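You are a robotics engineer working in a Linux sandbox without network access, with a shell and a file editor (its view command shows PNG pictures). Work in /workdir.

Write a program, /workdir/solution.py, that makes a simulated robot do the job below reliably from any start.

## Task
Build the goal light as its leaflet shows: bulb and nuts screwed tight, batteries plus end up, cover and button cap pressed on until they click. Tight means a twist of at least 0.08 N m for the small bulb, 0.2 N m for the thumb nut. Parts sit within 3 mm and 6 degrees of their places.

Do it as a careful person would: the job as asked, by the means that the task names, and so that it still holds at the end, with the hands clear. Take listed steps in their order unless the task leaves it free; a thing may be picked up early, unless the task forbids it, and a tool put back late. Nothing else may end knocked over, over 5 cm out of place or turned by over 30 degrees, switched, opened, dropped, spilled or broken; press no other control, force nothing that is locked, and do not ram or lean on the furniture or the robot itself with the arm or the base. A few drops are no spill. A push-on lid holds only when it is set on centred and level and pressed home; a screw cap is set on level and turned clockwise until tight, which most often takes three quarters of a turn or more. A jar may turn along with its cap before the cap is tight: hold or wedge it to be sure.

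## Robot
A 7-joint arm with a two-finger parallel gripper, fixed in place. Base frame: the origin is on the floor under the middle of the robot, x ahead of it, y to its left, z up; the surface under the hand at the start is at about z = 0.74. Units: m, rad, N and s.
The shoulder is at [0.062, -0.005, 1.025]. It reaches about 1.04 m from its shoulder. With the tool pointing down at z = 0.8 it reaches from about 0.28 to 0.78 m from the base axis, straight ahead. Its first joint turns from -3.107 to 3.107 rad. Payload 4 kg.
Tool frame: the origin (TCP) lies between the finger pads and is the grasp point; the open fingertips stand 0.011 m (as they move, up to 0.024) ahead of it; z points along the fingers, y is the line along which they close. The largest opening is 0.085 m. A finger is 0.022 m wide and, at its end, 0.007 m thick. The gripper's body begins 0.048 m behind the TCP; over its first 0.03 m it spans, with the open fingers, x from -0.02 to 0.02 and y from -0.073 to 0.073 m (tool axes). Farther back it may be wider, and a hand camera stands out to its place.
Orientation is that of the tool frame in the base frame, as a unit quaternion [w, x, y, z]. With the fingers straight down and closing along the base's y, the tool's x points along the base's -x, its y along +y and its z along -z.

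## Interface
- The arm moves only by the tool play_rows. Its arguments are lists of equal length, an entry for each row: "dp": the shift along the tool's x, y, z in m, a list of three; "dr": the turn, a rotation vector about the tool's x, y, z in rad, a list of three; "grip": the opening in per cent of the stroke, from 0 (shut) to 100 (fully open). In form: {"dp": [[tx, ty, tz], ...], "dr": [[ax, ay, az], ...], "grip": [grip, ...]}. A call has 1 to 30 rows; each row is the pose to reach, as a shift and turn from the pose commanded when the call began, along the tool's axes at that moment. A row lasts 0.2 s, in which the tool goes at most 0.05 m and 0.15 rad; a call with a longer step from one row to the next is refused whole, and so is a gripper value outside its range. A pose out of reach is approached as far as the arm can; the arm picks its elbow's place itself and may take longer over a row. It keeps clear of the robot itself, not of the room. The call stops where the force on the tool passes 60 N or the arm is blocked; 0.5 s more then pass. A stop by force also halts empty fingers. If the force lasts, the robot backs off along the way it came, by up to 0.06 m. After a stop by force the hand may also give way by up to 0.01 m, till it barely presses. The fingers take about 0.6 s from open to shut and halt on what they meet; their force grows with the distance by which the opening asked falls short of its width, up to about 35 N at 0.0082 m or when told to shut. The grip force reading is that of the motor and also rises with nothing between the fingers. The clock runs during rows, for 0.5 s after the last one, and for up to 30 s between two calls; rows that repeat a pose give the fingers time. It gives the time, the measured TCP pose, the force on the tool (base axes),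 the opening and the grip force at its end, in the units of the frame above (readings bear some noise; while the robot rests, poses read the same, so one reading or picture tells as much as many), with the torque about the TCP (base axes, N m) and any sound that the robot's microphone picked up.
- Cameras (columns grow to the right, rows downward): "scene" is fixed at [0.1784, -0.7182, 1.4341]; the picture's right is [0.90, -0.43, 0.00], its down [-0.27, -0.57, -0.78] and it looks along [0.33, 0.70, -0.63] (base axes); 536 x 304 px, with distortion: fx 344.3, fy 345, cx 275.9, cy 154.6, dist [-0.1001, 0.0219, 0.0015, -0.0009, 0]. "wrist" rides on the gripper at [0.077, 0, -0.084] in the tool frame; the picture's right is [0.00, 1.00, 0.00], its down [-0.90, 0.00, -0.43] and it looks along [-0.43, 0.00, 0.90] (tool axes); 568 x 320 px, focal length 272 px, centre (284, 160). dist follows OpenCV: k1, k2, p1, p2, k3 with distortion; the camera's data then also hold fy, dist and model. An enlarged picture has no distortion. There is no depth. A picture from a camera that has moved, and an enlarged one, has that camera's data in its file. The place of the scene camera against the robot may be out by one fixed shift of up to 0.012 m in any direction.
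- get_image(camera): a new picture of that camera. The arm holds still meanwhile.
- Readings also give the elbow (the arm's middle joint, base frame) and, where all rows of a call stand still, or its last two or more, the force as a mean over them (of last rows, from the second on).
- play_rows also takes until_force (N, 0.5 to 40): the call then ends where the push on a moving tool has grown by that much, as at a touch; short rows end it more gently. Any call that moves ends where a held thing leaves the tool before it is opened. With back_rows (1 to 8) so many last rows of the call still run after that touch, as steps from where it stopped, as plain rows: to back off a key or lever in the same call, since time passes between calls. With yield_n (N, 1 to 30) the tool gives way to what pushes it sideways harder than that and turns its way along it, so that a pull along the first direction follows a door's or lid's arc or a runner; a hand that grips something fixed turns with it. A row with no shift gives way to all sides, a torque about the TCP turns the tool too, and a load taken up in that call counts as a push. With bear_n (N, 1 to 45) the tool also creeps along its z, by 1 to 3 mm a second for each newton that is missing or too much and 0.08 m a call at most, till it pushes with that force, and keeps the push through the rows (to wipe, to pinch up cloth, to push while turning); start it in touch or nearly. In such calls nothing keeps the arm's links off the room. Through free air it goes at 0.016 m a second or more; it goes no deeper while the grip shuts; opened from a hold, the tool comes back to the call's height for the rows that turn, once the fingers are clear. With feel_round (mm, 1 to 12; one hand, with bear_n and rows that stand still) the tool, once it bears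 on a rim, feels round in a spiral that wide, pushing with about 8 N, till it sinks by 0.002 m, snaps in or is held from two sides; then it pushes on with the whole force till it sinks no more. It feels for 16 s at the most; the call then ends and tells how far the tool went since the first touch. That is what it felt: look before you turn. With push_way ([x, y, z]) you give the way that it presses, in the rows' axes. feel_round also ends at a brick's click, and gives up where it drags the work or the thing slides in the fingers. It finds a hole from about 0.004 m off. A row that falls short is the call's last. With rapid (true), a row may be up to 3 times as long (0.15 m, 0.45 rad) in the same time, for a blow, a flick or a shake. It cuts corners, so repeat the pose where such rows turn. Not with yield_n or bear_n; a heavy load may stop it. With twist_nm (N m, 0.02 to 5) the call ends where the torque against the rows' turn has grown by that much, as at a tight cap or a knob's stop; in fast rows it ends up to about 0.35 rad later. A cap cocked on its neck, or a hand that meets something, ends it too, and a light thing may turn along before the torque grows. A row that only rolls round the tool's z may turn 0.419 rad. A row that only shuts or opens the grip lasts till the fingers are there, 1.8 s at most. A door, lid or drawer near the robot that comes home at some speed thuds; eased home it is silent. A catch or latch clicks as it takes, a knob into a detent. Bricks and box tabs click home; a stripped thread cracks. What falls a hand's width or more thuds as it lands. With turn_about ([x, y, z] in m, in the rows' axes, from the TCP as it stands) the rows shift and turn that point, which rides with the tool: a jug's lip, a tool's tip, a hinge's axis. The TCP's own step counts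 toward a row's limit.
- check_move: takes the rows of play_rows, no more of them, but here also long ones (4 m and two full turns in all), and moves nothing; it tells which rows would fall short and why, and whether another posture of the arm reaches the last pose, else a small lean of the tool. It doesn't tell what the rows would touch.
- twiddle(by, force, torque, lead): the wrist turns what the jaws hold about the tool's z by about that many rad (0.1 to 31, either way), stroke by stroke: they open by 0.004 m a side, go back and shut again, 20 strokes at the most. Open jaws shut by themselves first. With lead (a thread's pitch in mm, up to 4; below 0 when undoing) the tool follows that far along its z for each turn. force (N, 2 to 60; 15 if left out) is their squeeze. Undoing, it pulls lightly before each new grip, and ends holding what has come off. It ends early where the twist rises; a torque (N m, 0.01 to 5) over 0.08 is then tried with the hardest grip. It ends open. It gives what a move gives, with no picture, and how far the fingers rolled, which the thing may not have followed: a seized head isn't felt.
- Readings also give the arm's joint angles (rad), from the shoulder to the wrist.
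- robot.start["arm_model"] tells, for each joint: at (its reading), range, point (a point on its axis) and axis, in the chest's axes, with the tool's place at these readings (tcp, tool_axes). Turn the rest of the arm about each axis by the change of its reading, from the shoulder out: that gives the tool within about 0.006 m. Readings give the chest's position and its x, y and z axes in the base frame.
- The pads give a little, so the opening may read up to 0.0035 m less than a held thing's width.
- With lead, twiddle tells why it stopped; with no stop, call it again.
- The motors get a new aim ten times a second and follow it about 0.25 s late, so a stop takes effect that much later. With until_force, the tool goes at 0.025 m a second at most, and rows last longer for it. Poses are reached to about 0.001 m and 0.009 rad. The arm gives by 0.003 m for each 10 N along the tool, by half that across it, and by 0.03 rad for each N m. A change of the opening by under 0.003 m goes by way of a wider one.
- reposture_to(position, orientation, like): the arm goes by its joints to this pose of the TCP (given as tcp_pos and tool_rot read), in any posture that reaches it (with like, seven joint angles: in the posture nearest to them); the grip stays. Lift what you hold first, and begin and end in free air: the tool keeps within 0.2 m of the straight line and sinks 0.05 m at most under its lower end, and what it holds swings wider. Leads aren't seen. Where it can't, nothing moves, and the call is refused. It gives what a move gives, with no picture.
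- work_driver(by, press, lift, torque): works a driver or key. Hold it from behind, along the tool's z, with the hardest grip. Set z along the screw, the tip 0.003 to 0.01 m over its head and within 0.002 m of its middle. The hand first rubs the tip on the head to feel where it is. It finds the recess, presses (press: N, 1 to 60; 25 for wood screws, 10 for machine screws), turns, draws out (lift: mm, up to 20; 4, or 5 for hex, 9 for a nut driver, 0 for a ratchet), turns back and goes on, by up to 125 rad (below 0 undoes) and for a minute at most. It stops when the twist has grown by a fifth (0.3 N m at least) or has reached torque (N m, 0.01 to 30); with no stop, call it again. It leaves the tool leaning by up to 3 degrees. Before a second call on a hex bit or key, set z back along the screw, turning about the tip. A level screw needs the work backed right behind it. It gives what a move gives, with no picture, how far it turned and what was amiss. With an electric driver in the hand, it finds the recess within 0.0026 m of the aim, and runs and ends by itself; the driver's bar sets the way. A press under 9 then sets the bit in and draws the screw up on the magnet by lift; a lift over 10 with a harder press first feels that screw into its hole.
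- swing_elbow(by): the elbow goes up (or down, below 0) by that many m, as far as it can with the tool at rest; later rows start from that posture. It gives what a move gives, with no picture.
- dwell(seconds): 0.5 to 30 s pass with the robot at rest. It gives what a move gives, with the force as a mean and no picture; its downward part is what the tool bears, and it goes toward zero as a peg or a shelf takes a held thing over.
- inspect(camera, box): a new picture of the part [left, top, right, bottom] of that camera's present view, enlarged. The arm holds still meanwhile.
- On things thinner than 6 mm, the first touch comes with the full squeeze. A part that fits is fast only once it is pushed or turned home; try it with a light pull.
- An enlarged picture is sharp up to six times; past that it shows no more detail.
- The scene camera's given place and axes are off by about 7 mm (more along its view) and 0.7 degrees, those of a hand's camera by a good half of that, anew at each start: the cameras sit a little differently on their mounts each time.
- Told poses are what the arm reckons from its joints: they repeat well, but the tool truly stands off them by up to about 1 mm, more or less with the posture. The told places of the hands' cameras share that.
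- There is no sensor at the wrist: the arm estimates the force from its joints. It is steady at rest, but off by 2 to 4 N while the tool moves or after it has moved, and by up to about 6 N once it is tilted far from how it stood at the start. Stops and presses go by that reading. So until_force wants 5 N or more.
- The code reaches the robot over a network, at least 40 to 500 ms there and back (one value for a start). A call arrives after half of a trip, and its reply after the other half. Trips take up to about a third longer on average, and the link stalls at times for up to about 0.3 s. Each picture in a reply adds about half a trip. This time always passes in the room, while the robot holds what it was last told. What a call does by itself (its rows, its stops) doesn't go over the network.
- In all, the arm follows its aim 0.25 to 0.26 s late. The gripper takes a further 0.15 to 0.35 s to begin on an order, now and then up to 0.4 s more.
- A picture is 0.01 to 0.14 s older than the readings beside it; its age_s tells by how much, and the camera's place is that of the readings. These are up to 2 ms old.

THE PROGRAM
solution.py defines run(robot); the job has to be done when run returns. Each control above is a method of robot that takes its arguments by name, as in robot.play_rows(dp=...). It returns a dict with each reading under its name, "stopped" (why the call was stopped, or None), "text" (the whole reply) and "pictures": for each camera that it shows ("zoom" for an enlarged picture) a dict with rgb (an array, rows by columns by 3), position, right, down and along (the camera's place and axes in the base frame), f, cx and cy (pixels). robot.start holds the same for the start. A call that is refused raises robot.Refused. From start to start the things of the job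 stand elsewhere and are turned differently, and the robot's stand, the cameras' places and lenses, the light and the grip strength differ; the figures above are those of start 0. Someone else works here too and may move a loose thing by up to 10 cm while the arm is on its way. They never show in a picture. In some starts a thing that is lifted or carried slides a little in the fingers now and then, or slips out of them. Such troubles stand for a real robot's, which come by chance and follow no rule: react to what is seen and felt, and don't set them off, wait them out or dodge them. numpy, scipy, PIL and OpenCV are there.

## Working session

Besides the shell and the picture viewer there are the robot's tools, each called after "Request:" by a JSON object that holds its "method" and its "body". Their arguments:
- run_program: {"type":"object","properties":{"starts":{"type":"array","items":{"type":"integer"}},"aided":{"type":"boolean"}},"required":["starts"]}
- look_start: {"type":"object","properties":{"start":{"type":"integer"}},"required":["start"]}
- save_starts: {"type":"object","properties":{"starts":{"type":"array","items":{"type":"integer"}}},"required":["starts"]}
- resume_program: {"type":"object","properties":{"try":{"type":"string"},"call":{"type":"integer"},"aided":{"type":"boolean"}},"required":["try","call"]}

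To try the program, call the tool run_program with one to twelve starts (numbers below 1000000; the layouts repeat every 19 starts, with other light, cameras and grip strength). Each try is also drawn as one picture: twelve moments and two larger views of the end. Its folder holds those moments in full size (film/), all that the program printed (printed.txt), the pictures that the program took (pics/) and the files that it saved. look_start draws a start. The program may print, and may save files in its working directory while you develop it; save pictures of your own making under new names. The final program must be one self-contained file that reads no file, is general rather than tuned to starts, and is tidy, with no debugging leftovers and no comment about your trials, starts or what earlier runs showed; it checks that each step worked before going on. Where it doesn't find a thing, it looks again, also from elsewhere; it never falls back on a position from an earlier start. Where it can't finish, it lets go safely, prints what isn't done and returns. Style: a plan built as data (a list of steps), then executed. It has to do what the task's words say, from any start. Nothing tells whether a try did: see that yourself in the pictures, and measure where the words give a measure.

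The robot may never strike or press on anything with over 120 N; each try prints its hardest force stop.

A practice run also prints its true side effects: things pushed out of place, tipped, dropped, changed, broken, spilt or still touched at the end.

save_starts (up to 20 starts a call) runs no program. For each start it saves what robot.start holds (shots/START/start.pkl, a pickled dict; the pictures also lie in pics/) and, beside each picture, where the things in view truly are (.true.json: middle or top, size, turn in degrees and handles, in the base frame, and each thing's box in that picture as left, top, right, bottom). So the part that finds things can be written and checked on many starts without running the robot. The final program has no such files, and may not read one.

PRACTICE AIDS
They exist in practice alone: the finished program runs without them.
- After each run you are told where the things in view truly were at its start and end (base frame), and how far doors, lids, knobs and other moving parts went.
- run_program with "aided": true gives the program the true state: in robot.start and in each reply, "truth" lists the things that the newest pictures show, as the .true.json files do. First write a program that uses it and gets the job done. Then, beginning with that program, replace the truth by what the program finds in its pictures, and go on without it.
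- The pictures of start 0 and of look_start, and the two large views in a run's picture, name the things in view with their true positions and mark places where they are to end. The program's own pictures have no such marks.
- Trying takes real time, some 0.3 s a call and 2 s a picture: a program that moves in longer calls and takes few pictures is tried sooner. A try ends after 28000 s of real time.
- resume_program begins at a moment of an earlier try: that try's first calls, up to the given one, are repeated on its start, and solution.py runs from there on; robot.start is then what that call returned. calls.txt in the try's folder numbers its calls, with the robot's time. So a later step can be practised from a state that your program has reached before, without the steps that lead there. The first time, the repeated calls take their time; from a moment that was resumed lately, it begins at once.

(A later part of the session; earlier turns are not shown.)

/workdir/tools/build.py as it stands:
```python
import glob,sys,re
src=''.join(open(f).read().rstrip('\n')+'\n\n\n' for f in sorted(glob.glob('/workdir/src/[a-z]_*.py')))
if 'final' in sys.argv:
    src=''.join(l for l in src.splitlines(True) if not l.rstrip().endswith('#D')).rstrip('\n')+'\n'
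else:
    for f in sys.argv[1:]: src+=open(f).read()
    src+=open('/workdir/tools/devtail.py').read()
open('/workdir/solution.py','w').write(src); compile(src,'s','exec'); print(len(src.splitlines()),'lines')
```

Request:
{"method": "run_program", "body": {"starts": [66,68,73,74,75,76,77,78,79,80,81,82]}}

```text
start 66: the program ran to its end; ended at 1067 s after 462 calls; force stops 0; side effects: none; picture: runs/034_start66/film.png
truly, at the start (base frame, m): lamp reflector middle [0.397, 0.161, 0.768], turned -159.0 degrees; red lens middle [0.786, 0.27, 0.786], turned -137.0 degrees; wire guard middle [0.54, 0.301, 0.798], turned 1.0 degrees; blue battery middle [0.4, 0.001, 0.765], turned -62.0 degrees; blue battery middle [0.618, -0.264, 0.765], turned 2.0 degrees; small bulb middle [0.671, 0.007, 0.764], turned -91.0 degrees; thumb nut middle [0.57, -0.257, 0.747], turned 58.0 degrees; thumb nut middle [0.496, -0.222, 0.747], turned 154.0 degrees; battery cover middle [0.783, -0.364, 0.758], turned 67.0 degrees; yellow button cap middle [0.444, -0.353, 0.749], turned -59.0 degrees; goal light base middle [0.57, -0.013, 0.769], turned -90.0 degrees; neck spring middle [0.55, -0.535, 0.855], turned to 0.0 degrees (shut 0.0, open 10.0); tiny puck middle [0.535, -0.46, 0.745], turned -90.0 degrees
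truly, at the end (base frame, m): red lens middle [0.566, 0.035, 0.814], turned -169.0 degrees; wire guard middle [0.566, 0.035, 0.826], turned -90.0 degrees; thumb nut middle [0.566, -0.035, 0.779], turned -4.0 degrees; thumb nut middle [0.566, 0.105, 0.779], turned -85.0 degrees; battery cover middle [0.597, -0.107, 0.807], turned 90.0 degrees; yellow button cap middle [0.535, -0.107, 0.781], turned -14.0 degrees; goal light base middle [0.566, -0.012, 0.769], turned -90.0 degrees; bulb rest middle [0.535, 0.185, 0.749], turned -90.0 degrees; goal light leaflet middle [0.826, -0.012, 0.873], turned -94.0 degrees
truly, parts that move: neck spring turns from 0 (shut) to 10 (open) degrees: 0 at the start, 0 to 0 on the way, 0 at the end
[92] While trying to set the reflector: the reflector does not sit in its place.
[139] While trying to set the lens: no lens is where one was expected.
[462] cpu 159 sim 1067 calls 463

start 68: the program ran to its end; ended at 1017 s after 394 calls; force stops 0; side effects: none; picture: runs/034_start68/film.png
truly, at the start (base frame, m): lamp reflector middle [0.562, 0.29, 0.768], turned 69.0 degrees; red lens middle [0.621, 0.45, 0.786], turned 152.0 degrees; wire guard middle [0.433, 0.444, 0.798], turned -84.0 degrees; blue battery middle [0.682, -0.186, 0.765], turned 163.0 degrees; blue battery middle [0.707, -0.256, 0.765], turned -78.0 degrees; small bulb middle [0.628, 0.057, 0.764], turned 169.0 degrees; thumb nut middle [0.35, -0.291, 0.747], turned 64.0 degrees; thumb nut middle [0.632, -0.098, 0.747], turned -155.0 degrees; battery cover middle [0.539, -0.183, 0.758], turned 175.0 degrees; yellow button cap middle [0.365, -0.056, 0.749], turned 135.0 degrees; goal light base middle [0.52, 0.087, 0.769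], turned -90.0 degrees; goal light leaflet middle [0.811, 0.102, 0.873], turned -81.0 degrees; bulb rest middle [0.485, 0.285, 0.749], turned -90.0 degrees
truly, at the end (base frame, m): red lens middle [0.516, 0.134, 0.814], turned 122.0 degrees; wire guard middle [0.517, 0.135, 0.826], turned -90.0 degrees; thumb nut middle [0.517, 0.064, 0.779], turned 23.0 degrees; thumb nut middle [0.517, 0.204, 0.779], turned -54.0 degrees; battery cover middle [0.547, -0.008, 0.807], turned 90.0 degrees; yellow button cap middle [0.485, -0.008, 0.781], turned 143.0 degrees; goal light base middle [0.517, 0.087, 0.769], turned -90.0 degrees; goal light leaflet middle [0.811, 0.102, 0.873], turned -81.0 degrees; bulb rest middle [0.485, 0.285, 0.749], turned -90.0 degrees
truly, parts that move: neck spring turns from 0 (shut) to 10 (open) degrees: 0 at the start, 0 to 0 on the way, 0 at the end
[37] While trying to screw in the bulb: no bulb is where one was expected.
[394] cpu 53 sim 1017 calls 395

start 73: the program ran to its end; ended at 976 s after 398 calls; force stops 0; side effects: none; picture: runs/034_start73/film.png
truly, at the start (base frame, m): lamp reflector middle [0.407, -0.058, 0.768], turned 179.0 degrees; red lens middle [0.657, 0.205, 0.786], turned -130.0 degrees; wire guard middle [0.445, 0.35, 0.798], turned 4.0 degrees; blue battery middle [0.799, -0.231, 0.765], turned -62.0 degrees; blue battery middle [0.515, -0.252, 0.765], turned 113.0 degrees; small bulb middle [0.459, 0.024, 0.764], turned -33.0 degrees; thumb nut middle [0.717, -0.341, 0.747], turned 163.0 degrees; thumb nut middle [0.684, -0.138, 0.747], turned -30.0 degrees; battery cover middle [0.711, -0.213, 0.758], turned 95.0 degrees; yellow button cap middle [0.434, -0.358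, 0.749], turned -110.0 degrees; goal light base middle [0.57, -0.013, 0.769], turned -90.0 degrees; bulb rest middle [0.535, 0.185, 0.749], turned -90.0 degrees; goal light leaflet middle [0.859, 0.069, 0.873], turned -97.0 degrees
truly, at the end (base frame, m): red lens middle [0.568, 0.034, 0.814], turned -153.0 degrees; wire guard middle [0.569, 0.034, 0.826], turned -90.0 degrees; thumb nut middle [0.568, -0.036, 0.779], turned 115.0 degrees; thumb nut middle [0.569, 0.104, 0.779], turned 107.0 degrees; battery cover middle [0.598, -0.108, 0.807], turned 90.0 degrees; yellow button cap middle [0.536, -0.108, 0.781], turned -67.0 degrees; goal light base middle [0.568, -0.013, 0.769], turned -90.0 degrees; bulb rest middle [0.535, 0.185, 0.749], turned -90.0 degrees; goal light leaflet middle [0.859, 0.069, 0.873], turned -97.0 degrees
truly, parts that move: neck spring turns from 0 (shut) to 10 (open) degrees: 0 at the start, 0 to 0 on the way, 0 at the end
[398] cpu 50 sim 976 calls 399

start 74: the program ran to its end; ended at 1049 s after 449 calls; force stops 0; side effects: none; picture: runs/034_start74/film.png
truly, at the start (base frame, m): lamp reflector middle [0.497, 0.158, 0.768], turned -146.0 degrees; red lens middle [0.418, 0.314, 0.786], turned 152.0 degrees; wire guard middle [0.673, 0.557, 0.798], turned 156.0 degrees; blue battery middle [0.769, 0.07, 0.765], turned -15.0 degrees; blue battery middle [0.666, -0.163, 0.765], turned 153.0 degrees; small bulb middle [0.565, 0.212, 0.764], turned 119.0 degrees; thumb nut middle [0.73, -0.215, 0.747], turned -32.0 degrees; thumb nut middle [0.778, 0.015, 0.747], turned -106.0 degrees; battery cover middle [0.775, -0.068, 0.758], turned 98.0 degrees; yellow button cap middle [0.626,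 -0.064, 0.749], turned -126.0 degrees; bulb rest middle [0.635, 0.335, 0.749], turned -90.0 degrees
truly, at the end (base frame, m): red lens middle [0.67, 0.185, 0.814], turned 106.0 degrees; wire guard middle [0.67, 0.186, 0.826], turned 89.0 degrees; thumb nut middle [0.669, 0.115, 0.779], turned -102.0 degrees; thumb nut middle [0.67, 0.255, 0.779], turned -155.0 degrees; battery cover middle [0.698, 0.043, 0.807], turned -91.0 degrees; yellow button cap middle [0.636, 0.043, 0.782], turned -120.0 degrees; goal light base middle [0.669, 0.138, 0.769], turned -91.0 degrees; bulb rest middle [0.635, 0.335, 0.749], turned -90.0 degrees
truly, parts that move: neck spring turns from 0 (shut) to 10 (open) degrees: 0 at the start, 0 to 0 on the way, 0 at the end
[74] While trying to set the reflector: no reflector is where one was expected.
[449] cpu 146 sim 1048 calls 450

start 75: the program ran to its end; ended at 1069 s after 420 calls; force stops 0; side effects: none; picture: runs/034_start75/film.png
truly, at the start (base frame, m): lamp reflector middle [0.618, 0.34, 0.768], turned -145.0 degrees; red lens middle [0.402, 0.216, 0.786], turned -17.0 degrees; wire guard middle [0.447, 0.465, 0.798], turned 21.0 degrees; blue battery middle [0.673, 0.099, 0.765], turned 75.0 degrees; blue battery middle [0.573, -0.034, 0.765], turned 12.0 degrees; small bulb middle [0.709, 0.422, 0.764], turned -136.0 degrees; thumb nut middle [0.692, -0.042, 0.747], turned 123.0 degrees; thumb nut middle [0.404, 0.069, 0.747], turned 79.0 degrees; battery cover middle [0.756, -0.142, 0.758], turned 22.0 degrees; yellow button cap middle [0.368, -0.009, 0.749], turned -124.0 degrees; neck spring middle [0.55, -0.385, 0.855], turned to 0.0 degrees (shut 0.0, open 10.0); tiny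 puck middle [0.535, -0.31, 0.745], turned -90.0 degrees; goalie body middle [0.544, -0.385, 0.786], turned -90.0 degrees; goal light base middle [0.57, 0.137, 0.769], turned -90.0 degrees; bobblehead plinth middle [0.555, -0.5, 0.752], turned -90.0 degrees
truly, at the end (base frame, m): red lens middle [0.567, 0.184, 0.814], turned -47.0 degrees; wire guard middle [0.568, 0.185, 0.826], turned -90.0 degrees; thumb nut middle [0.567, 0.115, 0.779], turned 143.0 degrees; thumb nut middle [0.568, 0.255, 0.779], turned 161.0 degrees; battery cover middle [0.597, 0.043, 0.807], turned -90.0 degrees; yellow button cap middle [0.535, 0.043, 0.781], turned -124.0 degrees; goal light base middle [0.568, 0.137, 0.769], turned -90.0 degrees; bulb rest middle [0.535, 0.335, 0.749], turned -90.0 degrees; goal light leaflet middle [0.85, 0.182, 0.873], turned -92.0 degrees
truly, parts that move: neck spring turns from 0 (shut) to 10 (open) degrees: 0 at the start, 0 to 0 on the way, 0 at the end
[110] While trying to set the reflector: the reflector does not sit in its place.
[420] cpu 166 sim 1069 calls 421

start 76: the program ran to its end; ended at 779 s after 343 calls; force stops 0; side effects: none; picture: runs/034_start76/film.png
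truly, at the start (base frame, m): lamp reflector middle [0.457, 0.15, 0.768], turned 130.0 degrees; red lens middle [0.65, 0.234, 0.786], turned 146.0 degrees; wire guard middle [0.408, 0.259, 0.798], turned -2.0 degrees; blue battery middle [0.394, -0.018, 0.765], turned -57.0 degrees; blue battery middle [0.419, -0.07, 0.765], turned 151.0 degrees; small bulb middle [0.696, 0.01, 0.764], turned -66.0 degrees; thumb nut middle [0.546, -0.294, 0.747], turned 96.0 degrees; thumb nut middle [0.458, 0.014, 0.747], turned -93.0 degrees; battery cover middle [0.634, -0.392, 0.758], turned 118.0 degrees; yellow button cap middle [0.418, -0.319, 0.749], turned 132.0 degrees; neck spring middle [0.55, -0.535, 0.855], turned to 0.0 degrees (shut 0.0, open 10.0); tiny puck middle [0.535, -0.46, 0.745], turned -90.0 degrees; goalie body middle [0.544, -0.535, 0.786], turned -90.0 degrees; goal light base middle [0.57, -0.013, 0.769], turned -90.0 degrees
truly, at the end (base frame, m): red lens middle [0.567, 0.035, 0.814], turned 123.0 degrees; wire guard middle [0.567, 0.035, 0.826], turned -90.0 degrees; thumb nut middle [0.567, -0.035, 0.779], turned 36.0 degrees; thumb nut middle [0.567, 0.105, 0.779], turned -56.0 degrees; battery cover middle [0.597, -0.107, 0.807], turned 90.0 degrees; yellow button cap middle [0.535, -0.107, 0.781], turned 177.0 degrees; goal light base middle [0.567, -0.012, 0.769], turned -90.0 degrees; bulb rest middle [0.535, 0.185, 0.749], turned -90.0 degrees; goal light leaflet middle [0.875, -0.046, 0.873], turned -85.0 degrees
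truly, parts that move: neck spring turns from 0 (shut) to 10 (open) degrees: 0 at the start, 0 to 0 on the way, 0 at the end
[343] cpu 40 sim 779 calls 344

start 77: the program ran to its end; ended at 824 s after 360 calls; force stops 0; side effects: none; picture: runs/034_start77/film.png
truly, at the start (base frame, m): lamp reflector middle [0.626, 0.309, 0.768], turned -49.0 degrees; red lens middle [0.384, 0.409, 0.786], turned 41.0 degrees; wire guard middle [0.611, 0.523, 0.798], turned -11.0 degrees; blue battery middle [0.475, 0.057, 0.765], turned 100.0 degrees; blue battery middle [0.412, 0.029, 0.765], turned -38.0 degrees; small bulb middle [0.718, 0.317, 0.764], turned 178.0 degrees; thumb nut middle [0.48, -0.08, 0.747], turned 173.0 degrees; thumb nut middle [0.672, 0.111, 0.747], turned 137.0 degrees; battery cover middle [0.604, -0.297, 0.758], turned 125.0 degrees; yellow button cap middle [0.633, -0.156, 0.749], turned 48.0 degrees; neck spring middle [0.55, -0.435, 0.855], turned to 0.0 degrees (shut 0.0, open 10.0); tiny puck middle [0.535, -0.36, 0.745], turned -90.0 degrees; goalie body middle [0.544, -0.435, 0.786], turned -90.0 degrees; goal light base middle [0.57, 0.087, 0.769], turned -90.0 degrees
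truly, at the end (base frame, m): red lens middle [0.569, 0.135, 0.814], turned -11.0 degrees; wire guard middle [0.57, 0.135, 0.826], turned -90.0 degrees; thumb nut middle [0.569, 0.065, 0.779], turned 90.0 degrees; thumb nut middle [0.569, 0.205, 0.779], turned -90.0 degrees; battery cover middle [0.599, -0.007, 0.807], turned 90.0 degrees; yellow button cap middle [0.537, -0.007, 0.781], turned 63.0 degrees; goal light base middle [0.569, 0.088, 0.769], turned -90.0 degrees; bulb rest middle [0.535, 0.285, 0.749], turned -90.0 degrees; goal light leaflet middle [0.862, 0.087, 0.873], turned -89.0 degrees
truly, parts that move: neck spring turns from 0 (shut) to 10 (open) degrees: 0 at the start, 0 to 0 on the way, 0 at the end
[360] cpu 43 sim 824 calls 361

start 78: the program ran to its end; ended at 966 s after 425 calls; force stops 0; side effects: none; picture: runs/034_start78/film.png
truly, at the start (base frame, m): lamp reflector middle [0.745, 0.486, 0.768], turned 60.0 degrees; red lens middle [0.4, 0.178, 0.786], turned 142.0 degrees; wire guard middle [0.486, 0.464, 0.798], turned -113.0 degrees; blue battery middle [0.633, -0.161, 0.765], turned 98.0 degrees; blue battery middle [0.753, 0.087, 0.765], turned 121.0 degrees; small bulb middle [0.756, 0.36, 0.764], turned 163.0 degrees; thumb nut middle [0.401, -0.095, 0.747], turned -29.0 degrees; thumb nut middle [0.474, 0.013, 0.747], turned -18.0 degrees; battery cover middle [0.648, -0.24, 0.758], turned 94.0 degrees; yellow button cap middle [0.743, -0.102, 0.749], turned 94.0 degrees; goal light base middle [0.62, 0.087, 0.769], turned -90.0 degrees; bulb rest middle [0.585, 0.285, 0.749], turned -90.0 degrees; goal light leaflet middle [0.904, 0.118, 0.873], turned -95.0 degrees
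truly, at the end (base frame, m): red lens middle [0.62, 0.135, 0.814], turned 111.0 degrees; wire guard middle [0.62, 0.135, 0.826], turned -90.0 degrees; thumb nut middle [0.619, 0.065, 0.779], turned -95.0 degrees; thumb nut middle [0.62, 0.205, 0.779], turned 81.0 degrees; battery cover middle [0.648, -0.007, 0.807], turned 90.0 degrees; yellow button cap middle [0.586, -0.007, 0.781], turned -153.0 degrees; goal light base middle [0.619, 0.087, 0.769], turned -90.0 degrees; bulb rest middle [0.585, 0.285, 0.749], turned -90.0 degrees; goal light leaflet middle [0.904, 0.118, 0.873], turned -95.0 degrees
truly, parts that move: neck spring turns from 0 (shut) to 10 (open) degrees: 0 at the start, 0 to 0 on the way, 0 at the end
[270] While trying to put in the first battery: no battery is where one was expected.
[425] cpu 57 sim 966 calls 426

start 79: the program ran to its end; ended at 978 s after 415 calls; force stops 0; side effects: none; picture: runs/034_start79/film.png
truly, at the start (base frame, m): lamp reflector middle [0.774, 0.383, 0.768], turned 7.0 degrees; red lens middle [0.39, 0.203, 0.786], turned -73.0 degrees; wire guard middle [0.593, 0.49, 0.798], turned 80.0 degrees; blue battery middle [0.473, -0.176, 0.765], turned -103.0 degrees; blue battery middle [0.478, -0.053, 0.765], turned 92.0 degrees; small bulb middle [0.684, 0.194, 0.764], turned 2.0 degrees; thumb nut middle [0.626, -0.132, 0.747], turned 7.0 degrees; thumb nut middle [0.536, -0.038, 0.747], turned -155.0 degrees; battery cover middle [0.63, -0.297, 0.758], turned -38.0 degrees; yellow button cap middle [0.375, -0.192, 0.749], turned 148.0 degrees; bulb rest middle [0.535, 0.335, 0.749], turned -90.0 degrees; goal light base middle [0.57, 0.137, 0.769], turned -90.0 degrees
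truly, at the end (base frame, m): red lens middle [0.569, 0.185, 0.814], turned -102.0 degrees; wire guard middle [0.569, 0.185, 0.826], turned 90.0 degrees; thumb nut middle [0.569, 0.115, 0.779], turned -60.0 degrees; thumb nut middle [0.568, 0.255, 0.779], turned -132.0 degrees; battery cover middle [0.599, 0.043, 0.807], turned -90.0 degrees; yellow button cap middle [0.537, 0.043, 0.781], turned 178.0 degrees; goal light base middle [0.569, 0.137, 0.769], turned -90.0 degrees; bulb rest middle [0.535, 0.335, 0.749], turned -90.0 degrees; goal light leaflet middle [0.87, 0.104, 0.873], turned -82.0 degrees
truly, parts that move: neck spring turns from 0 (shut) to 10 (open) degrees: 0 at the start, 0 to 0 on the way, 0 at the end
[415] cpu 59 sim 978 calls 416

start 80: the program ran to its end; ended at 1010 s after 406 calls; force stops 0; side effects: none; picture: runs/034_start80/film.png
truly, at the start (base frame, m): lamp reflector middle [0.416, 0.077, 0.768], turned 73.0 degrees; red lens middle [0.672, 0.313, 0.786], turned -31.0 degrees; wire guard middle [0.49, 0.324, 0.798], turned 147.0 degrees; blue battery middle [0.663, -0.195, 0.765], turned -152.0 degrees; blue battery middle [0.697, -0.144, 0.765], turned -164.0 degrees; small bulb middle [0.382, -0.085, 0.764], turned -159.0 degrees; thumb nut middle [0.539, -0.192, 0.747], turned -152.0 degrees; thumb nut middle [0.748, -0.289, 0.747], turned 173.0 degrees; battery cover middle [0.602, -0.328, 0.758], turned 146.0 degrees; yellow button cap middle [0.452, -0.253, 0.749], turned -15.0 degrees; tiny puck middle [0.535, -0.46, 0.745], turned -90.0 degrees; goalie body middle [0.544, -0.535, 0.786], turned -90.0 degrees
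truly, at the end (base frame, m): red lens middle [0.569, 0.035, 0.814], turned -61.0 degrees; wire guard middle [0.57, 0.035, 0.826], turned 90.0 degrees; thumb nut middle [0.569, 0.105, 0.779], turned 17.0 degrees; thumb nut middle [0.569, -0.035, 0.779], turned 111.0 degrees; battery cover middle [0.599, -0.107, 0.807], turned 90.0 degrees; yellow button cap middle [0.537, -0.107, 0.781], turned 15.0 degrees; goal light base middle [0.569, -0.013, 0.769], turned -90.0 degrees; bulb rest middle [0.535, 0.185, 0.749], turned -90.0 degrees; goal light leaflet middle [0.859, 0.029, 0.873], turned -87.0 degrees
truly, parts that move: neck spring turns from 0 (shut) to 10 (open) degrees: 0 at the start, 0 to 0 on the way, 0 at the end
[290] While trying to put in the second battery: a move was cut short (stopped in row 7: the held thing left the tool; the commanded pose is now the measured one).
[406] cpu 58 sim 1010 calls 407

start 81: the program ran to its end; ended at 995 s after 425 calls; force stops 0; side effects: none; picture: runs/034_start81/film.png
truly, at the start (base frame, m): lamp reflector middle [0.441, 0.394, 0.768], turned 180.0 degrees; red lens middle [0.864, 0.328, 0.786], turned 158.0 degrees; wire guard middle [0.617, 0.391, 0.798], turned 98.0 degrees; blue battery middle [0.672, -0.199, 0.765], turned 6.0 degrees; blue battery middle [0.779, -0.292, 0.765], turned 89.0 degrees; small bulb middle [0.493, 0.211, 0.764], turned -76.0 degrees; thumb nut middle [0.723, 0.036, 0.747], turned -13.0 degrees; thumb nut middle [0.494, -0.126, 0.747], turned 156.0 degrees; battery cover middle [0.578, -0.335, 0.758], turned 96.0 degrees; yellow button cap middle [0.612, -0.192, 0.749], turned 60.0 degrees
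truly, at the end (base frame, m): red lens middle [0.62, 0.085, 0.814], turned -180.0 degrees; wire guard middle [0.62, 0.085, 0.826], turned 90.0 degrees; thumb nut middle [0.62, 0.155, 0.779], turned 90.0 degrees; thumb nut middle [0.619, 0.015, 0.779], turned 69.0 degrees; battery cover middle [0.649, -0.057, 0.807], turned 89.0 degrees; yellow button cap middle [0.587, -0.057, 0.781], turned 82.0 degrees; goal light base middle [0.619, 0.037, 0.769], turned -90.0 degrees; bulb rest middle [0.585, 0.235, 0.749], turned -90.0 degrees; goal light leaflet middle [0.861, 0.023, 0.873], turned -89.0 degrees
truly, parts that move: neck spring turns from 0 (shut) to 10 (open) degrees: 0 at the start, 0 to 0 on the way, 0 at the end
[425] cpu 53 sim 995 calls 426

start 82: the program ran to its end; ended at 818 s after 383 calls; force stops 0; side effects: none; picture: runs/034_start82/film.png
truly, at the start (base frame, m): lamp reflector middle [0.662, 0.235, 0.768], turned 36.0 degrees; red lens middle [0.848, 0.307, 0.786], turned 91.0 degrees; wire guard middle [0.444, 0.227, 0.798], turned -88.0 degrees; blue battery middle [0.722, -0.094, 0.765], turned -130.0 degrees; blue battery middle [0.662, -0.236, 0.765], turned -113.0 degrees; small bulb middle [0.843, 0.14, 0.764], turned 165.0 degrees; thumb nut middle [0.589, -0.298, 0.747], turned -19.0 degrees; thumb nut middle [0.759, -0.372, 0.747], turned 146.0 degrees; battery cover middle [0.672, -0.354, 0.758], turned -71.0 degrees; yellow button cap middle [0.385, -0.273, 0.749], turned 55.0 degrees; goal light base middle [0.62, -0.013, 0.769], turned -90.0 degrees
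truly, at the end (base frame, m): red lens middle [0.619, 0.034, 0.814], turned 127.0 degrees; wire guard middle [0.62, 0.035, 0.826], turned -91.0 degrees; thumb nut middle [0.62, 0.105, 0.779], turned 99.0 degrees; thumb nut middle [0.618, -0.035, 0.779], turned 70.0 degrees; battery cover middle [0.648, -0.108, 0.807], turned -90.0 degrees; yellow button cap middle [0.586, -0.107, 0.781], turned 92.0 degrees; goal light base middle [0.619, -0.013, 0.769], turned -91.0 degrees; bulb rest middle [0.585, 0.185, 0.749], turned -90.0 degrees
truly, parts that move: neck spring turns from 0 (shut) to 10 (open) degrees: 0 at the start, 0 to 0 on the way, 0 at the end
[383] cpu 40 sim 818 calls 384
```

```bash
cd /workdir && diff -r src /tmp/src_034 && echo same; python3 tools/build.py final && wc solution.py && awk 'length>110' solution.py | wc -l; grep -n "note(\|_REC\|#D\|open(\|pickle\|import " solution.py
```

```text
same
1766 lines
 1766 10300 83766 solution.py
0
7:from collections import Counter
8:from copy import copy
9:from dataclasses import dataclass, replace
10:from functools import lru_cache
11:from itertools import product
12:from math import atan2, ceil, pi
14:import cv2
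15:import numpy as np
16:from numpy.linalg import inv, norm
17:from scipy.spatial.transform import Rotation
```

```bash
cd /workdir && sed -n 1,560p solution.py
```

```text
"""Builds the goal light: bulb, reflector, lens, guard, nuts, batteries, cover, button cap.

Everything is found with the hand camera: colour proposes where a thing may be, and an edge
model of the thing confirms and measures it. Lengths are in millimetres, angles in radians,
and poses are 4 x 4 matrices in the robot's base frame.
"""
from collections import Counter
from copy import copy
from dataclasses import dataclass, replace
from functools import lru_cache
from itertools import product
from math import atan2, ceil, pi

import cv2
import numpy as np
from numpy.linalg import inv, norm
from scipy.spatial.transform import Rotation

TABLE = 740.0
UP = np.array([0.0, 0.0, 1.0])
DOWN = np.diag([-1.0, 1.0, -1.0])


class Mishap(Exception):
    """Something went wrong that a fresh look and another attempt may put right."""


# ---------------------------------------------------------------- poses

def turn(*vector):
    return cv2.Rodrigues(np.array(vector, float))[0]


def rotvec(matrix):
    return Rotation.from_matrix(matrix[:3, :3]).as_rotvec()


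def pose(place=(0, 0, 0), axes=np.eye(3)):
    result = np.eye(4)
    result[:3, :3], result[:3, 3] = axes, place
    return result


def apply(frame, points):
    return np.asarray(points, float) @ frame[:3, :3].T + frame[:3, 3]


def shifted(frame, shift):
    return pose(shift) @ frame


def raised(frame, height):
    return shifted(frame, height * UP)


def turned(frame, rotation, pivot):
    return pose(pivot - rotation @ pivot, rotation) @ frame


def wrap(angle, period=2 * pi):
    return (angle + period / 2) % period - period / 2


def heading(frame):
    return atan2(frame[1, 0], frame[0, 0])


def slant(frame):
    """The angle between a thing's own axis and the vertical."""
    return np.arccos(np.clip(frame[2, 2], -1, 1))


def hand_axes(yaw, lean=0.0):
    """Fingers down; yaw pi puts the camera on the +x side, and a lean tips the fingers that way."""
    return turn(0, 0, yaw) @ turn(0, lean, 0) @ DOWN


def split(frame):
    """A hand pose as its tilt (a level rotation vector) and its yaw."""
    axis = np.cross(-UP, frame[:3, 2])
    tilt = axis * atan2(norm(axis), -frame[2, 2]) / max(norm(axis), 1e-9)
    return tilt, heading(turn(*-tilt) @ frame[:3, :3] @ DOWN)


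def ramp(value, low, high):
    return np.clip((value - low) / (high - low), 0, 1)


# ---------------------------------------------------------------- shapes
# An edge is an array with a row for each of its points: the place, then the tangent.

SPACING = 2.5
SKIN = 0.5


def arc(radius, z, at=(0, 0), start=0.0, stop=2 * pi):
    count = max(10, int(radius * (stop - start) / SPACING))
    a = start + (np.arange(count) + 0.5) / count * (stop - start)
    return np.column_stack([at[0] + radius * np.cos(a), at[1] + radius * np.sin(a), z + 0 * a,
                            -np.sin(a), np.cos(a), 0 * a])


def polar(radius, angle, z):
    return radius * np.cos(angle), radius * np.sin(angle), z


def line(start, stop, spacing=SPACING):
    way = np.subtract(stop, start)
    count = max(2, int(norm(way) / spacing))
    places = start + np.outer((np.arange(count) + 0.5) / count, way)
    return np.hstack([places, np.tile(way / norm(way), (count, 1))])


def rectangle(x0, x1, y0, y1, z, spacing=SPACING):
    corners = [(x0, y0, z), (x1, y0, z), (x1, y1, z), (x0, y1, z)]
    return np.vstack([line(corners[i - 1], corners[i], spacing) for i in range(4)])


class Block:
    def __init__(self, x0, x1, y0, y1, z0, z1):
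        self.low, self.high = np.array([x0, y0, z0], float), np.array([x1, y1, z1], float)
        self.corners = np.array(list(product(*zip(self.low, self.high))))

    def holds(self, points):
        return ((points > self.low + SKIN) & (points < self.high - SKIN)).all(-1)

    def distance(self, points):
        """How far points lie outside the block; below zero inside it."""
        out = np.maximum(self.low - points, points - self.high)
        most = np.maximum(np.maximum(out[..., 0], out[..., 1]), out[..., 2])
        return np.sqrt(np.maximum(out, 0) ** 2 @ np.ones(3)) + np.minimum(most, 0)

    def edges(self):
        return np.vstack([line(a, b) for a, b in product(self.corners, repeat=2)
                          if (a != b).sum() == 1 and (a <= b).all()])

    def silhouette(self, eye):
        return np.empty((0, 6))


class Lathe:
    """A body of revolution, given by (radius, height) from the bottom up."""

    def __init__(self, *profile, bore=0.0, at=(0, 0), half=False):
        self.r, self.z = np.array([(0, profile[0][1]), *profile, (0, profile[-1][1])], float).T
        self.bore, self.at, self.half = bore, np.array([*at, 0.0]), half
        self.corners = np.vstack([arc(r, z, at, stop=pi if half else 2 * pi)[:, :3] for r, z in profile])

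    def holds(self, points):
        x, y, z = np.moveaxis(points - self.at, -1, 0)
        r = np.hypot(x, y)
        inside = (z > self.z[0] + SKIN) & (z < self.z[-1] - SKIN)
        inside &= r < np.interp(z, self.z[1:-1], self.r[1:-1]) - SKIN
        if self.bore:
            inside &= r > self.bore + SKIN
        return inside & (y > 0) if self.half else inside

    def silhouette(self, eye):
        x, y, z = eye - self.at
        away, bearing = max(np.hypot(x, y), 1e-6), atan2(y, x)
        out, up = np.diff(self.z), -np.diff(self.r)
        offset = out * self.r[:-1] + up * (self.z[:-1] - z)
        edges = [np.empty((0, 6))]
        for i in range(1, len(out)):
            rim = arc(self.r[i], self.z[i])
            towards = rim[:, :2] @ (x, y) / self.r[i]
            faces = out[i - 1:i + 1, None] * towards > offset[i - 1:i + 1, None]
            edges.append(rim[faces[0] != faces[1]])
            if abs(offset[i]) < out[i] * away:
                spread = np.arccos(offset[i] / (out[i] * away))
                for a in (bearing - spread, bearing + spread):
                    edges.append(line(*[polar(self.r[j], a, self.z[j]) for j in (i, i + 1)]))
        edges = np.vstack(edges)
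        return (edges[edges[:, 1] > 0] if self.half else edges) + [*self.at, 0, 0, 0]


class Wires:
    """Thin rods, each through a list of points; they hide next to nothing."""

    def __init__(self, radius, *rods):
        self.radius = radius
        self.middles = np.vstack([line(a, b, 7) for rod in rods for a, b in zip(rod, rod[1:])])
        self.corners = self.middles[:, :3]

    def holds(self, points):
        return np.zeros(points.shape[:-1], bool)

    def silhouette(self, eye):
        aside = np.cross(self.middles[:, 3:], eye - self.corners)
        aside *= self.radius / np.maximum(norm(aside, axis=1, keepdims=True), 1e-6)
        return np.vstack([self.middles + np.hstack([side * aside, 0 * aside]) for side in (-1, 1)])


class Shape:
    """Solids, which hide what is behind them and have a silhouette, and fixed edges.

    The edges `under` it show only from below; `filling` adds to the points that mark it as an obstacle.
    """

    def __init__(self, solids, *edges, under=(), filling=()):
        self.solids, self.fixed, self.under = solids, np.vstack(edges), under
        self.corners = np.vstack([solid.corners for solid in solids])
        self.hull = np.vstack([np.zeros(3), self.corners, *[edge[:, :3] for edge in (*edges, *filling)]])
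        self.box = Block(*np.column_stack([self.corners.min(0), self.corners.max(0)]).ravel())
        self.middle = (self.box.low + self.box.high) / 2
        self.height = self.box.high[2]
        self.radius = norm(self.corners[:, :2], axis=1).max()
        self.size = norm(self.corners - self.middle, axis=1).max()

    def edges(self, eye):
        silhouettes = [solid.silhouette(eye) for solid in self.solids]
        return np.vstack([self.fixed, *silhouettes, *(self.under if eye[2] < 0 else ())])

    def holds(self, points):
        inside = self.box.holds(points)
        near = points[inside]
        inside[inside] = np.any([solid.holds(near) for solid in self.solids], 0)
        return inside


# ---------------------------------------------------------------- the kit
# A part's origin is the middle of its underside; the base's lies on the table under the socket.

STUDS = ((0, 70), (0, -70))
CELLS = ((30, -125.5), (30, -158.5))
HOLDER = (30, -142)
BUTTON = (-32, -142)
PLATE = 28.0
PINCH = 8.0    # how far behind the fingertips the middle of a grip lies

BASE_SHAPE = Shape(
    [Block(-60, 60, -185, 90, 0, PLATE - 2.5), Block(-58, 58, -183, 88, 0, PLATE),
     Block(10.25, 49.75, -176.75, -107.25, PLATE, 58),
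     Lathe((15.5, PLATE), (15.5, 44)), Lathe((32.6, PLATE), (32.6, 35), bore=29.8),
     Lathe((12, PLATE), (12, 32), at=BUTTON), Lathe((5, 32), (5, 40.5), at=BUTTON),
     *[Lathe((3, PLATE), (3, 38.5), (2, 39.5), at=at) for at in STUDS]],
    rectangle(-60, 60, -185, 90, PLATE - 2.5, 7), rectangle(10.25, 49.75, -176.75, -107.25, 58),
    arc(15.5, 44), arc(12, 32, BUTTON), *[arc(14.3, 58, at) for at in CELLS],
    filling=[rectangle(-60, 60, -185, 90, PLATE - 1),
             *[line((x, -183, PLATE), (x, 88, PLATE), 7) for x in np.linspace(-58, 58, 18)]])

BULB_SHAPE = Shape([Lathe((6.7, 0), (6.7, 10.5), (14, 27.7), (14, 39.8), (9, 47.7))],
                   arc(9, 47.7), under=[arc(6.7, 0), arc(6.7, 10.5)])

REFLECTOR_SHAPE = Shape(
    [Lathe((23.5, 0), (23.5, 12), bore=15.9), Lathe((23.5, 12), (23.5, 56), bore=21.4, half=True)],
    arc(15.9, 12), arc(23.5, 12), arc(23.5, 56, stop=pi), arc(21.4, 56, stop=pi),
    *[line((x, 0, 12), (x, 0, 56)) for x in (-23.5, -21.4, 21.4, 23.5)],
    *[line((21.6 * s, 0, 56), (23.3 * s, 0, 56), 0.28) for s in (-1, 1)],
    under=[arc(15.9, 0), arc(23.5, 0)])

LENS_SHAPE = Shape(
    [Lathe((29, 0), *[(29 * np.cos(a), 69 + 23.4 * np.sin(a)) for a in np.linspace(0, 1.45, 8)])],
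    arc(29, 0))

CAGE_RIB = ((38, 3.5), (38, 71), (32, 87), (21.5, 98), (10, 102))
GUARD_SHAPE = Shape(
    [Lathe((42, 0), (42, 3.5), bore=33.6), Lathe((12, 96), (12, 115), (10, 117)),
     *[Lathe((11, 0), (11, 3.5), at=(x, 0)) for x in (-70, 70)],
     Block(-70, -38, -8, 8, 0, 3.5), Block(38, 70, -8, 8, 0, 3.5),
     Wires(1.5, [polar(38, k * pi / 9, 45) for k in range(19)],
           *[[polar(r, k * pi / 6, z) for r, z in CAGE_RIB] for k in range(1, 12, 2)])],
    arc(33.6, 3.5), *[arc(3.4, 3.5, (x, 0)) for x in (-70, 70)],
    *[line((42 * s, y, 3.5), (62 * s, y, 3.5)) for s in (-1, 1) for y in (-8, 8)],
    under=[arc(33.6, 0)])

NUT_SHAPE = Shape([Lathe((8, 0), (8, 4.2), (12.65, 4.2), (12.65, 14.6), (12.25, 15))],
                  arc(3.2, 15), arc(12.45, 14.8), under=[arc(4.2, 0), arc(8, 0), arc(12.5, 4.2)])

BATTERY_SHAPE = Shape([Lathe((13.1, 1), (13.1, 47), (12.7, 48)), Lathe((3.4, 48), (3.4, 50))],
                      arc(12.9, 47.5), arc(13.1, 34.1), under=[arc(13.1, 1)])

COVER_BLOCK = Block(-38.45, 38.45, -23.25, 23.25, 0, 37)
COVER_SHAPE = Shape([COVER_BLOCK], COVER_BLOCK.edges(), under=[rectangle(-35.4, 35.4, -20.2, 20.2, 0)])

CAP_SHAPE = Shape([Lathe((20, 1), (20, 10.1), (18, 15.7), (11, 17.5), (2, 18.5))],
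                  arc(18, 15.7), arc(20, 10.1), under=[arc(20, 1), arc(5, 1)])

REST_SHAPE = Shape([Block(-25, 25, -25, 25, 0, 18)], rectangle(-25, 25, -25, 25, 18), arc(7.5, 18))


@dataclass(frozen=True)
class Grip:
    width: float             # between the fingers
    tips: float              # height of the fingertips above the part's underside
    yaw: float = 0.0         # of the hand against the part
    squeeze: float = 12.0    # how far the fingers are told to close past the width
    slack: float = 5.0       # how much less deep the fingers may take it
    lengthwise: bool = False
    least_lean: float = 0.0  # against the part's axis, for both fingers to meet it


def end_grips(length, squeeze=12.0):
    """The two grips that close on a round part's ends."""
    return tuple(Grip(length, length / 2 - PINCH, yaw, squeeze, lengthwise=True) for yaw in (0, pi))


@dataclass(frozen=True, eq=False)
class Kind:
    name: str
    shape: Shape
    colour: str
    painted: tuple           # (radius, height) of rings on its surface that have this colour
    cues: tuple = ()         # (colour, height, inner radius, outer radius, weight) seen from above
    grips: tuple = ()        # the first suits its seat; any other serves to carry it
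    falls: tuple = ()        # (slant, spin about its own axis) of the ways it lies once toppled
    leeway: float = 0.25     # how far from a way of resting it may be let go
    twist: float = 0.0       # how far it can be seen to twist while it is held
    count: int = 1
    period: float = 0.0      # the turn after which it looks the same; 0 for a round thing


UPRIGHT, ON_SIDE, UPSIDE_DOWN = (0, 0), (pi / 2, 0), (pi, 0)

BASE = Kind("base", BASE_SHAPE, "purple", ((50, PLATE),), period=2 * pi)
BULB = Kind("bulb", BULB_SHAPE, "pale", ((6, 48), (11.5, 44), (14, 34)), leeway=0.1,
            cues=(("pale", 38, 0, 11, 1), ("foreign", 38, 24, 30, -1)),
            grips=(Grip(28, 22, squeeze=6), *end_grips(47.7, squeeze=6)),
            falls=((1.31, 0), ON_SIDE, UPSIDE_DOWN))
REFLECTOR = Kind("reflector", REFLECTOR_SHAPE, "pale", ((18.5, 12), (23.5, 6)), period=2 * pi, leeway=0.45,
                 cues=(("pale", 12, 16, 23, 1), ("pale", 56, 20, 25, 0.6), ("foreign", 12, 40, 48, -1.4)),
                 grips=(Grip(47, 10, 1.5 * pi), *[Grip(47, 2, k * pi / 8) for k in range(16)],
                        *[Grip(47, 22, yaw, least_lean=2.65) for yaw in (0, pi)]),
                 falls=((pi / 2, -pi / 2), (2.06, pi / 2), UPSIDE_DOWN))
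LENS = Kind("lens", LENS_SHAPE, "red", ((29, 25), (29, 55), (20, 86)),
            cues=(("red", 60, 0, 24, 1), ("red", 60, 55, 65, -1)),
            grips=(Grip(58, 32),), falls=(ON_SIDE,))
GUARD = Kind("guard", GUARD_SHAPE, "pale", ((38, 3.5), (12, 106)), period=pi, leeway=0.4, twist=0.3,
             cues=(("pale", 3, 35, 41, 1.3), ("foreign", 3, 50, 58, -1)),
             grips=tuple(Grip(24, 103, pi / 2 + k * pi / 8) for k in range(8)),
             falls=((1.65, 1.21), (1.65, 1.93), (1.77, 1.05), (1.77, 2.09), (2.12, 0)))
NUT = Kind("thumb nut", NUT_SHAPE, "yellow", ((8, 15), (12.7, 9), (6, 0)), count=2,
           cues=(("yellow", 14, 4, 11, 0.5), ("foreign", 14, 4, 11, 0.5), ("foreign", 14, 17, 22, -1)),
           grips=(Grip(25.3, 3), *end_grips(15)), falls=(ON_SIDE, UPSIDE_DOWN))
BATTERY = Kind("battery", BATTERY_SHAPE, "blue", ((13.1, 8), (13.1, 20), (13.1, 31.5)), count=2,
               cues=(("grey", 48, 0, 10, 1), ("foreign", 48, 26, 32, -1)),
               grips=(Grip(26.2, 33), Grip(26.2, 17), *end_grips(50)), falls=(ON_SIDE, UPSIDE_DOWN))
COVER = Kind("battery cover", COVER_SHAPE, "black", ((10, 37), (20, 37), (23.2, 18)), period=pi,
             cues=(("black", 37, 0, 22, 1), ("black", 37, 50, 58, -1)),
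             grips=(Grip(46.5, 14, slack=15), Grip(76.9, 14, pi / 2, slack=15)),
             falls=(ON_SIDE, (pi / 2, pi / 2), UPSIDE_DOWN))
CAP = Kind("button cap", CAP_SHAPE, "yellow", ((14, 17), (20, 6), (14, 1)),
           cues=(("yellow", 15, 0, 17, 0.6), ("foreign", 15, 0, 17, 0.4), ("foreign", 15, 26, 32, -1)),
           grips=(Grip(40, 4), *end_grips(18)), falls=(ON_SIDE, UPSIDE_DOWN))
REST = Kind("bulb rest", REST_SHAPE, "bright", ((17, 18),), period=pi / 2,
            cues=(("bright", 18, 11, 23, 1), ("grey", 18, 11, 23, -1), ("bright", 18, 38, 44, -1)))
LOOSE_KINDS = (REST, LENS, COVER, CAP, GUARD, REFLECTOR, NUT, BATTERY, BULB)


@dataclass(eq=False)
class Thing:
    kind: Kind
    pose: np.ndarray
    parts: tuple = ()        # things fitted to it, in its frame
    merit: float = 0.0       # how well the pictures bore it out when it was found
    sure: bool = False       # whether it is beyond doubt what it is and which way up
    nested: bool = False     # whether it was seen on its seat, where it may enclose a piece of the base

    @property
    def shape(self):
        return self.kind.shape

    @property
    def middle(self):
        return apply(self.pose, self.shape.middle)

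    @property
    def corners(self):
        return apply(self.pose, self.shape.corners)

    @property
    def hull(self):
        return apply(self.pose, np.vstack([self.shape.hull, *[part.hull for part in self.parts]]))

    @property
    def floor(self):
        return self.hull[:, 2].min()

    def edges(self, eye):
        local = apply(inv(self.pose), eye)
        edges = np.vstack([body.edges(local) for body in (self.shape, *self.parts)])
        return np.hstack([apply(self.pose, edges[:, :3]), edges[:, 3:] @ self.pose[:3, :3].T])

    def holds(self, points):
        local = apply(inv(self.pose), points)
        return np.any([body.holds(local) for body in (self.shape, *self.parts)], 0)

    def distance(self, points):
        return self.shape.box.distance(apply(inv(self.pose), points))

    def overlaps(self, other):
        return other.holds(0.85 * self.hull + 0.15 * self.middle).mean() > 0.03

    def at(self, frame):
        return replace(self, pose=frame)

    def carried(self, frame):
        return self.at(frame @ self.pose)


def apart(thing, other):
    return norm((thing.middle - other.middle)[:2])


def moved(thing, before):
    return norm(thing.corners - before.corners, axis=1).max()


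# ---------------------------------------------------------------- the arm

SHOULDER = np.array([60.0, 0.0, 1025.0])
UPPER_ARM, FOREARM, WRIST = 421.0, 314.0, 309.5
FOLDED, STRETCHED = 290.0, 718.0    # the wrist stays between these distances from the shoulder
STROKE = 85.2
CAMERA = pose((76.9, 0, -84.6), np.array([[0, 1, 0], [-0.9022, 0, -0.4313], [-0.4313, 0, 0.9022]]).T)
FRAME = np.array([568, 320])
FOCAL = 272.0
HOUSING = [Block(x0, x1, -y, y, -300, z) for x0, x1, y, z in (
    (-20, 20, 66, -48), (-38, 38, 66, -72), (-56, 0, 15, -78), (58, 98, 15, -68), (-46, 86, 48, -118))]


def fingertip(opening):
    """How far the fingertips stand ahead of the tool's origin."""
    return np.interp(opening, (0, 28, 47, 58, 68, 85), (23.8, 23.7, 21.4, 19.4, 16.6, 10.8))


@lru_cache
def fingers(opening, back):
    """Both fingers with their links as blocks in the tool frame, cut off at the depth `back`."""
    inner, tip = opening / 2, fingertip(opening)
    sections = ((11, inner, inner + 8, tip), (13, inner, inner + 14, tip - 17),
                (19.5, inner, min(inner + 33, 73), tip - 40))
    return [Block(-x, x, *sorted((side * y0, side * y1)), back, z)
            for x, y0, y1, z in sections for side in (-1, 1)]


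@lru_cache
def hand(opening):
    """The whole hand as blocks in the tool frame, drawn out backwards along its approach."""
    return fingers(opening, -300) + HOUSING


def azimuth(frame):
    return atan2(frame[1, 3] - SHOULDER[1], frame[0, 3] - SHOULDER[0])


def roll(frame):
    """About what the last joint reads at this hand pose."""
    return wrap(split(frame)[1] - azimuth(frame) - pi)


def stretch(frame):
    """How far the wrist lies from the shoulder at this hand pose."""
    return norm(apply(frame, (0, 0, -WRIST)) - SHOULDER)


def bend(frame):
    """The angle between the forearm and the fingers at this hand pose, with the elbow up."""
    wrist = apply(frame, (0, 0, -WRIST)) - SHOULDER
    along, span = wrist / norm(wrist), np.clip(norm(wrist), FOLDED, STRETCHED)
    above = UP - along * along[2]
    foot = (span ** 2 + UPPER_ARM ** 2 - FOREARM ** 2) / (2 * span)
    forearm = (span - foot) * along - np.sqrt(UPPER_ARM ** 2 - foot ** 2) * above / norm(above)
    return np.arccos(np.clip(forearm @ frame[:3, 2] / FOREARM, -1, 1))


def strained(frame):
    return stretch(frame) > STRETCHED or bend(frame) > 1.98


def reachable(frame):
    return stretch(frame) > FOLDED and not strained(frame) and abs(roll(frame)) < 2.8


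def within_reach(frame, ahead=0.0):
    """The pose tipped away from the robot as far as need be, about a point this far along the fingers."""
    tip = turn(0.015 * np.sin(azimuth(frame)), -0.015 * np.cos(azimuth(frame)), 0)
    for _ in range(60):
        if not strained(frame):
            break
        frame = turned(frame, tip, apply(frame, (0, 0, ahead)))
    return frame


def backed(frame, height):
    """The pose drawn back along the fingers till it is this much higher."""
    return frame @ pose((0, 0, height / frame[2, 2]))


def clearance(frames, opening, points, load=None):
    """How near the hand and its load come to the points, at any of these poses."""
    least, blocks = 40.0, hand(opening)
    for frame in frames:
        local = apply(inv(frame), points[norm(points[:, :2] - frame[:2, 3], axis=1) < 230])
        least = min(body.distance(local).min(initial=least) for body in blocks + [load] * bool(load))
    return least


def lowest(frame, blocks, floor=TABLE):
    """How far the lowest corner of these blocks of the hand is above the floor."""
    return apply(frame, np.vstack([block.corners for block in blocks]))[:, 2].min() - floor


def path(start, goal, pace):
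    """Poses from start to goal, at most `pace` apart, that turn the way the last joint allows."""
    tilts = split(start)[0], split(goal)[0]
    yaws = [azimuth(frame) + pi + roll(frame) for frame in (start, goal)]
    if abs(wrap(yaws[1] - yaws[0])) < 0.2 < abs(yaws[1] - yaws[0]):
        yaws[1] = yaws[0] + wrap(yaws[1] - yaws[0])
    angle = np.hypot(yaws[1] - yaws[0], norm(tilts[1] - tilts[0]))
    count = max(1, ceil(norm(goal[:3, 3] - start[:3, 3]) / pace), ceil(angle / 0.124))
    return [pose((1 - s) * start[:3, 3] + s * goal[:3, 3],
                 turn(*((1 - s) * tilts[0] + s * tilts[1])) @ hand_axes((1 - s) * yaws[0] + s * yaws[1]))
            for s in np.arange(1, count + 1) / count]


class Arm:
    """Moves by poses in the base frame and keeps track of the pose last commanded."""

    def __init__(self, robot):
        self.robot = robot
        self.sounds = []
        self.read(robot.start)
        self.aim, self.grip = self.pose, self.opening

    def read(self, reply):
        w, x, y, z = reply["tool_rot"]
        self.pose = pose(1000 * np.array(reply["tcp_pos"]), Rotation.from_quat((x, y, z, w)).as_matrix())
        self.opening = 1000 * reply["opening"]
        self.joints, self.force = reply["joint angles"], norm(reply["force"])
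        self.sounds += [row for row in reply["text"].splitlines() if row.startswith("heard")]
        return reply["stopped"] or ""

    def heard(self, sound):
        return any(sound in row for row in self.sounds)

    def play(self, poses, grips=None, **options):
        """Runs the poses as rows and returns why they stopped, if they did."""
        grips = grips or [self.grip] * len(poses)
        for first in range(0, len(poses), 30):
            rows = [inv(self.aim) @ frame for frame in poses[first:first + 30]]
            openings = np.clip(grips[first:first + 30], 0, STROKE)
            stopped = self.read(self.robot.play_rows(
                dp=[(row[:3, 3] / 1000).tolist() for row in rows],
                dr=[rotvec(row).tolist() for row in rows],
                grip=(100 * (openings / STROKE)).tolist(), **options))
            start, self.aim, self.grip = self.aim, self.aim @ rows[-1], openings[-1]
            if "on the row's line" in stopped:
                way = self.aim[:3, 3] - start[:3, 3]
                self.aim = shifted(self.aim, way * (way @ (self.pose - self.aim)[:3, 3]) / (way @ way))
            elif stopped:
                self.aim = self.pose
            if stopped:
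                return stopped
        return ""

    def move(self, *goals, pace=42.0, grip=None):
        """A move through free air, with a short halt at each goal."""
        poses = [self.aim]
        for goal in goals:
```

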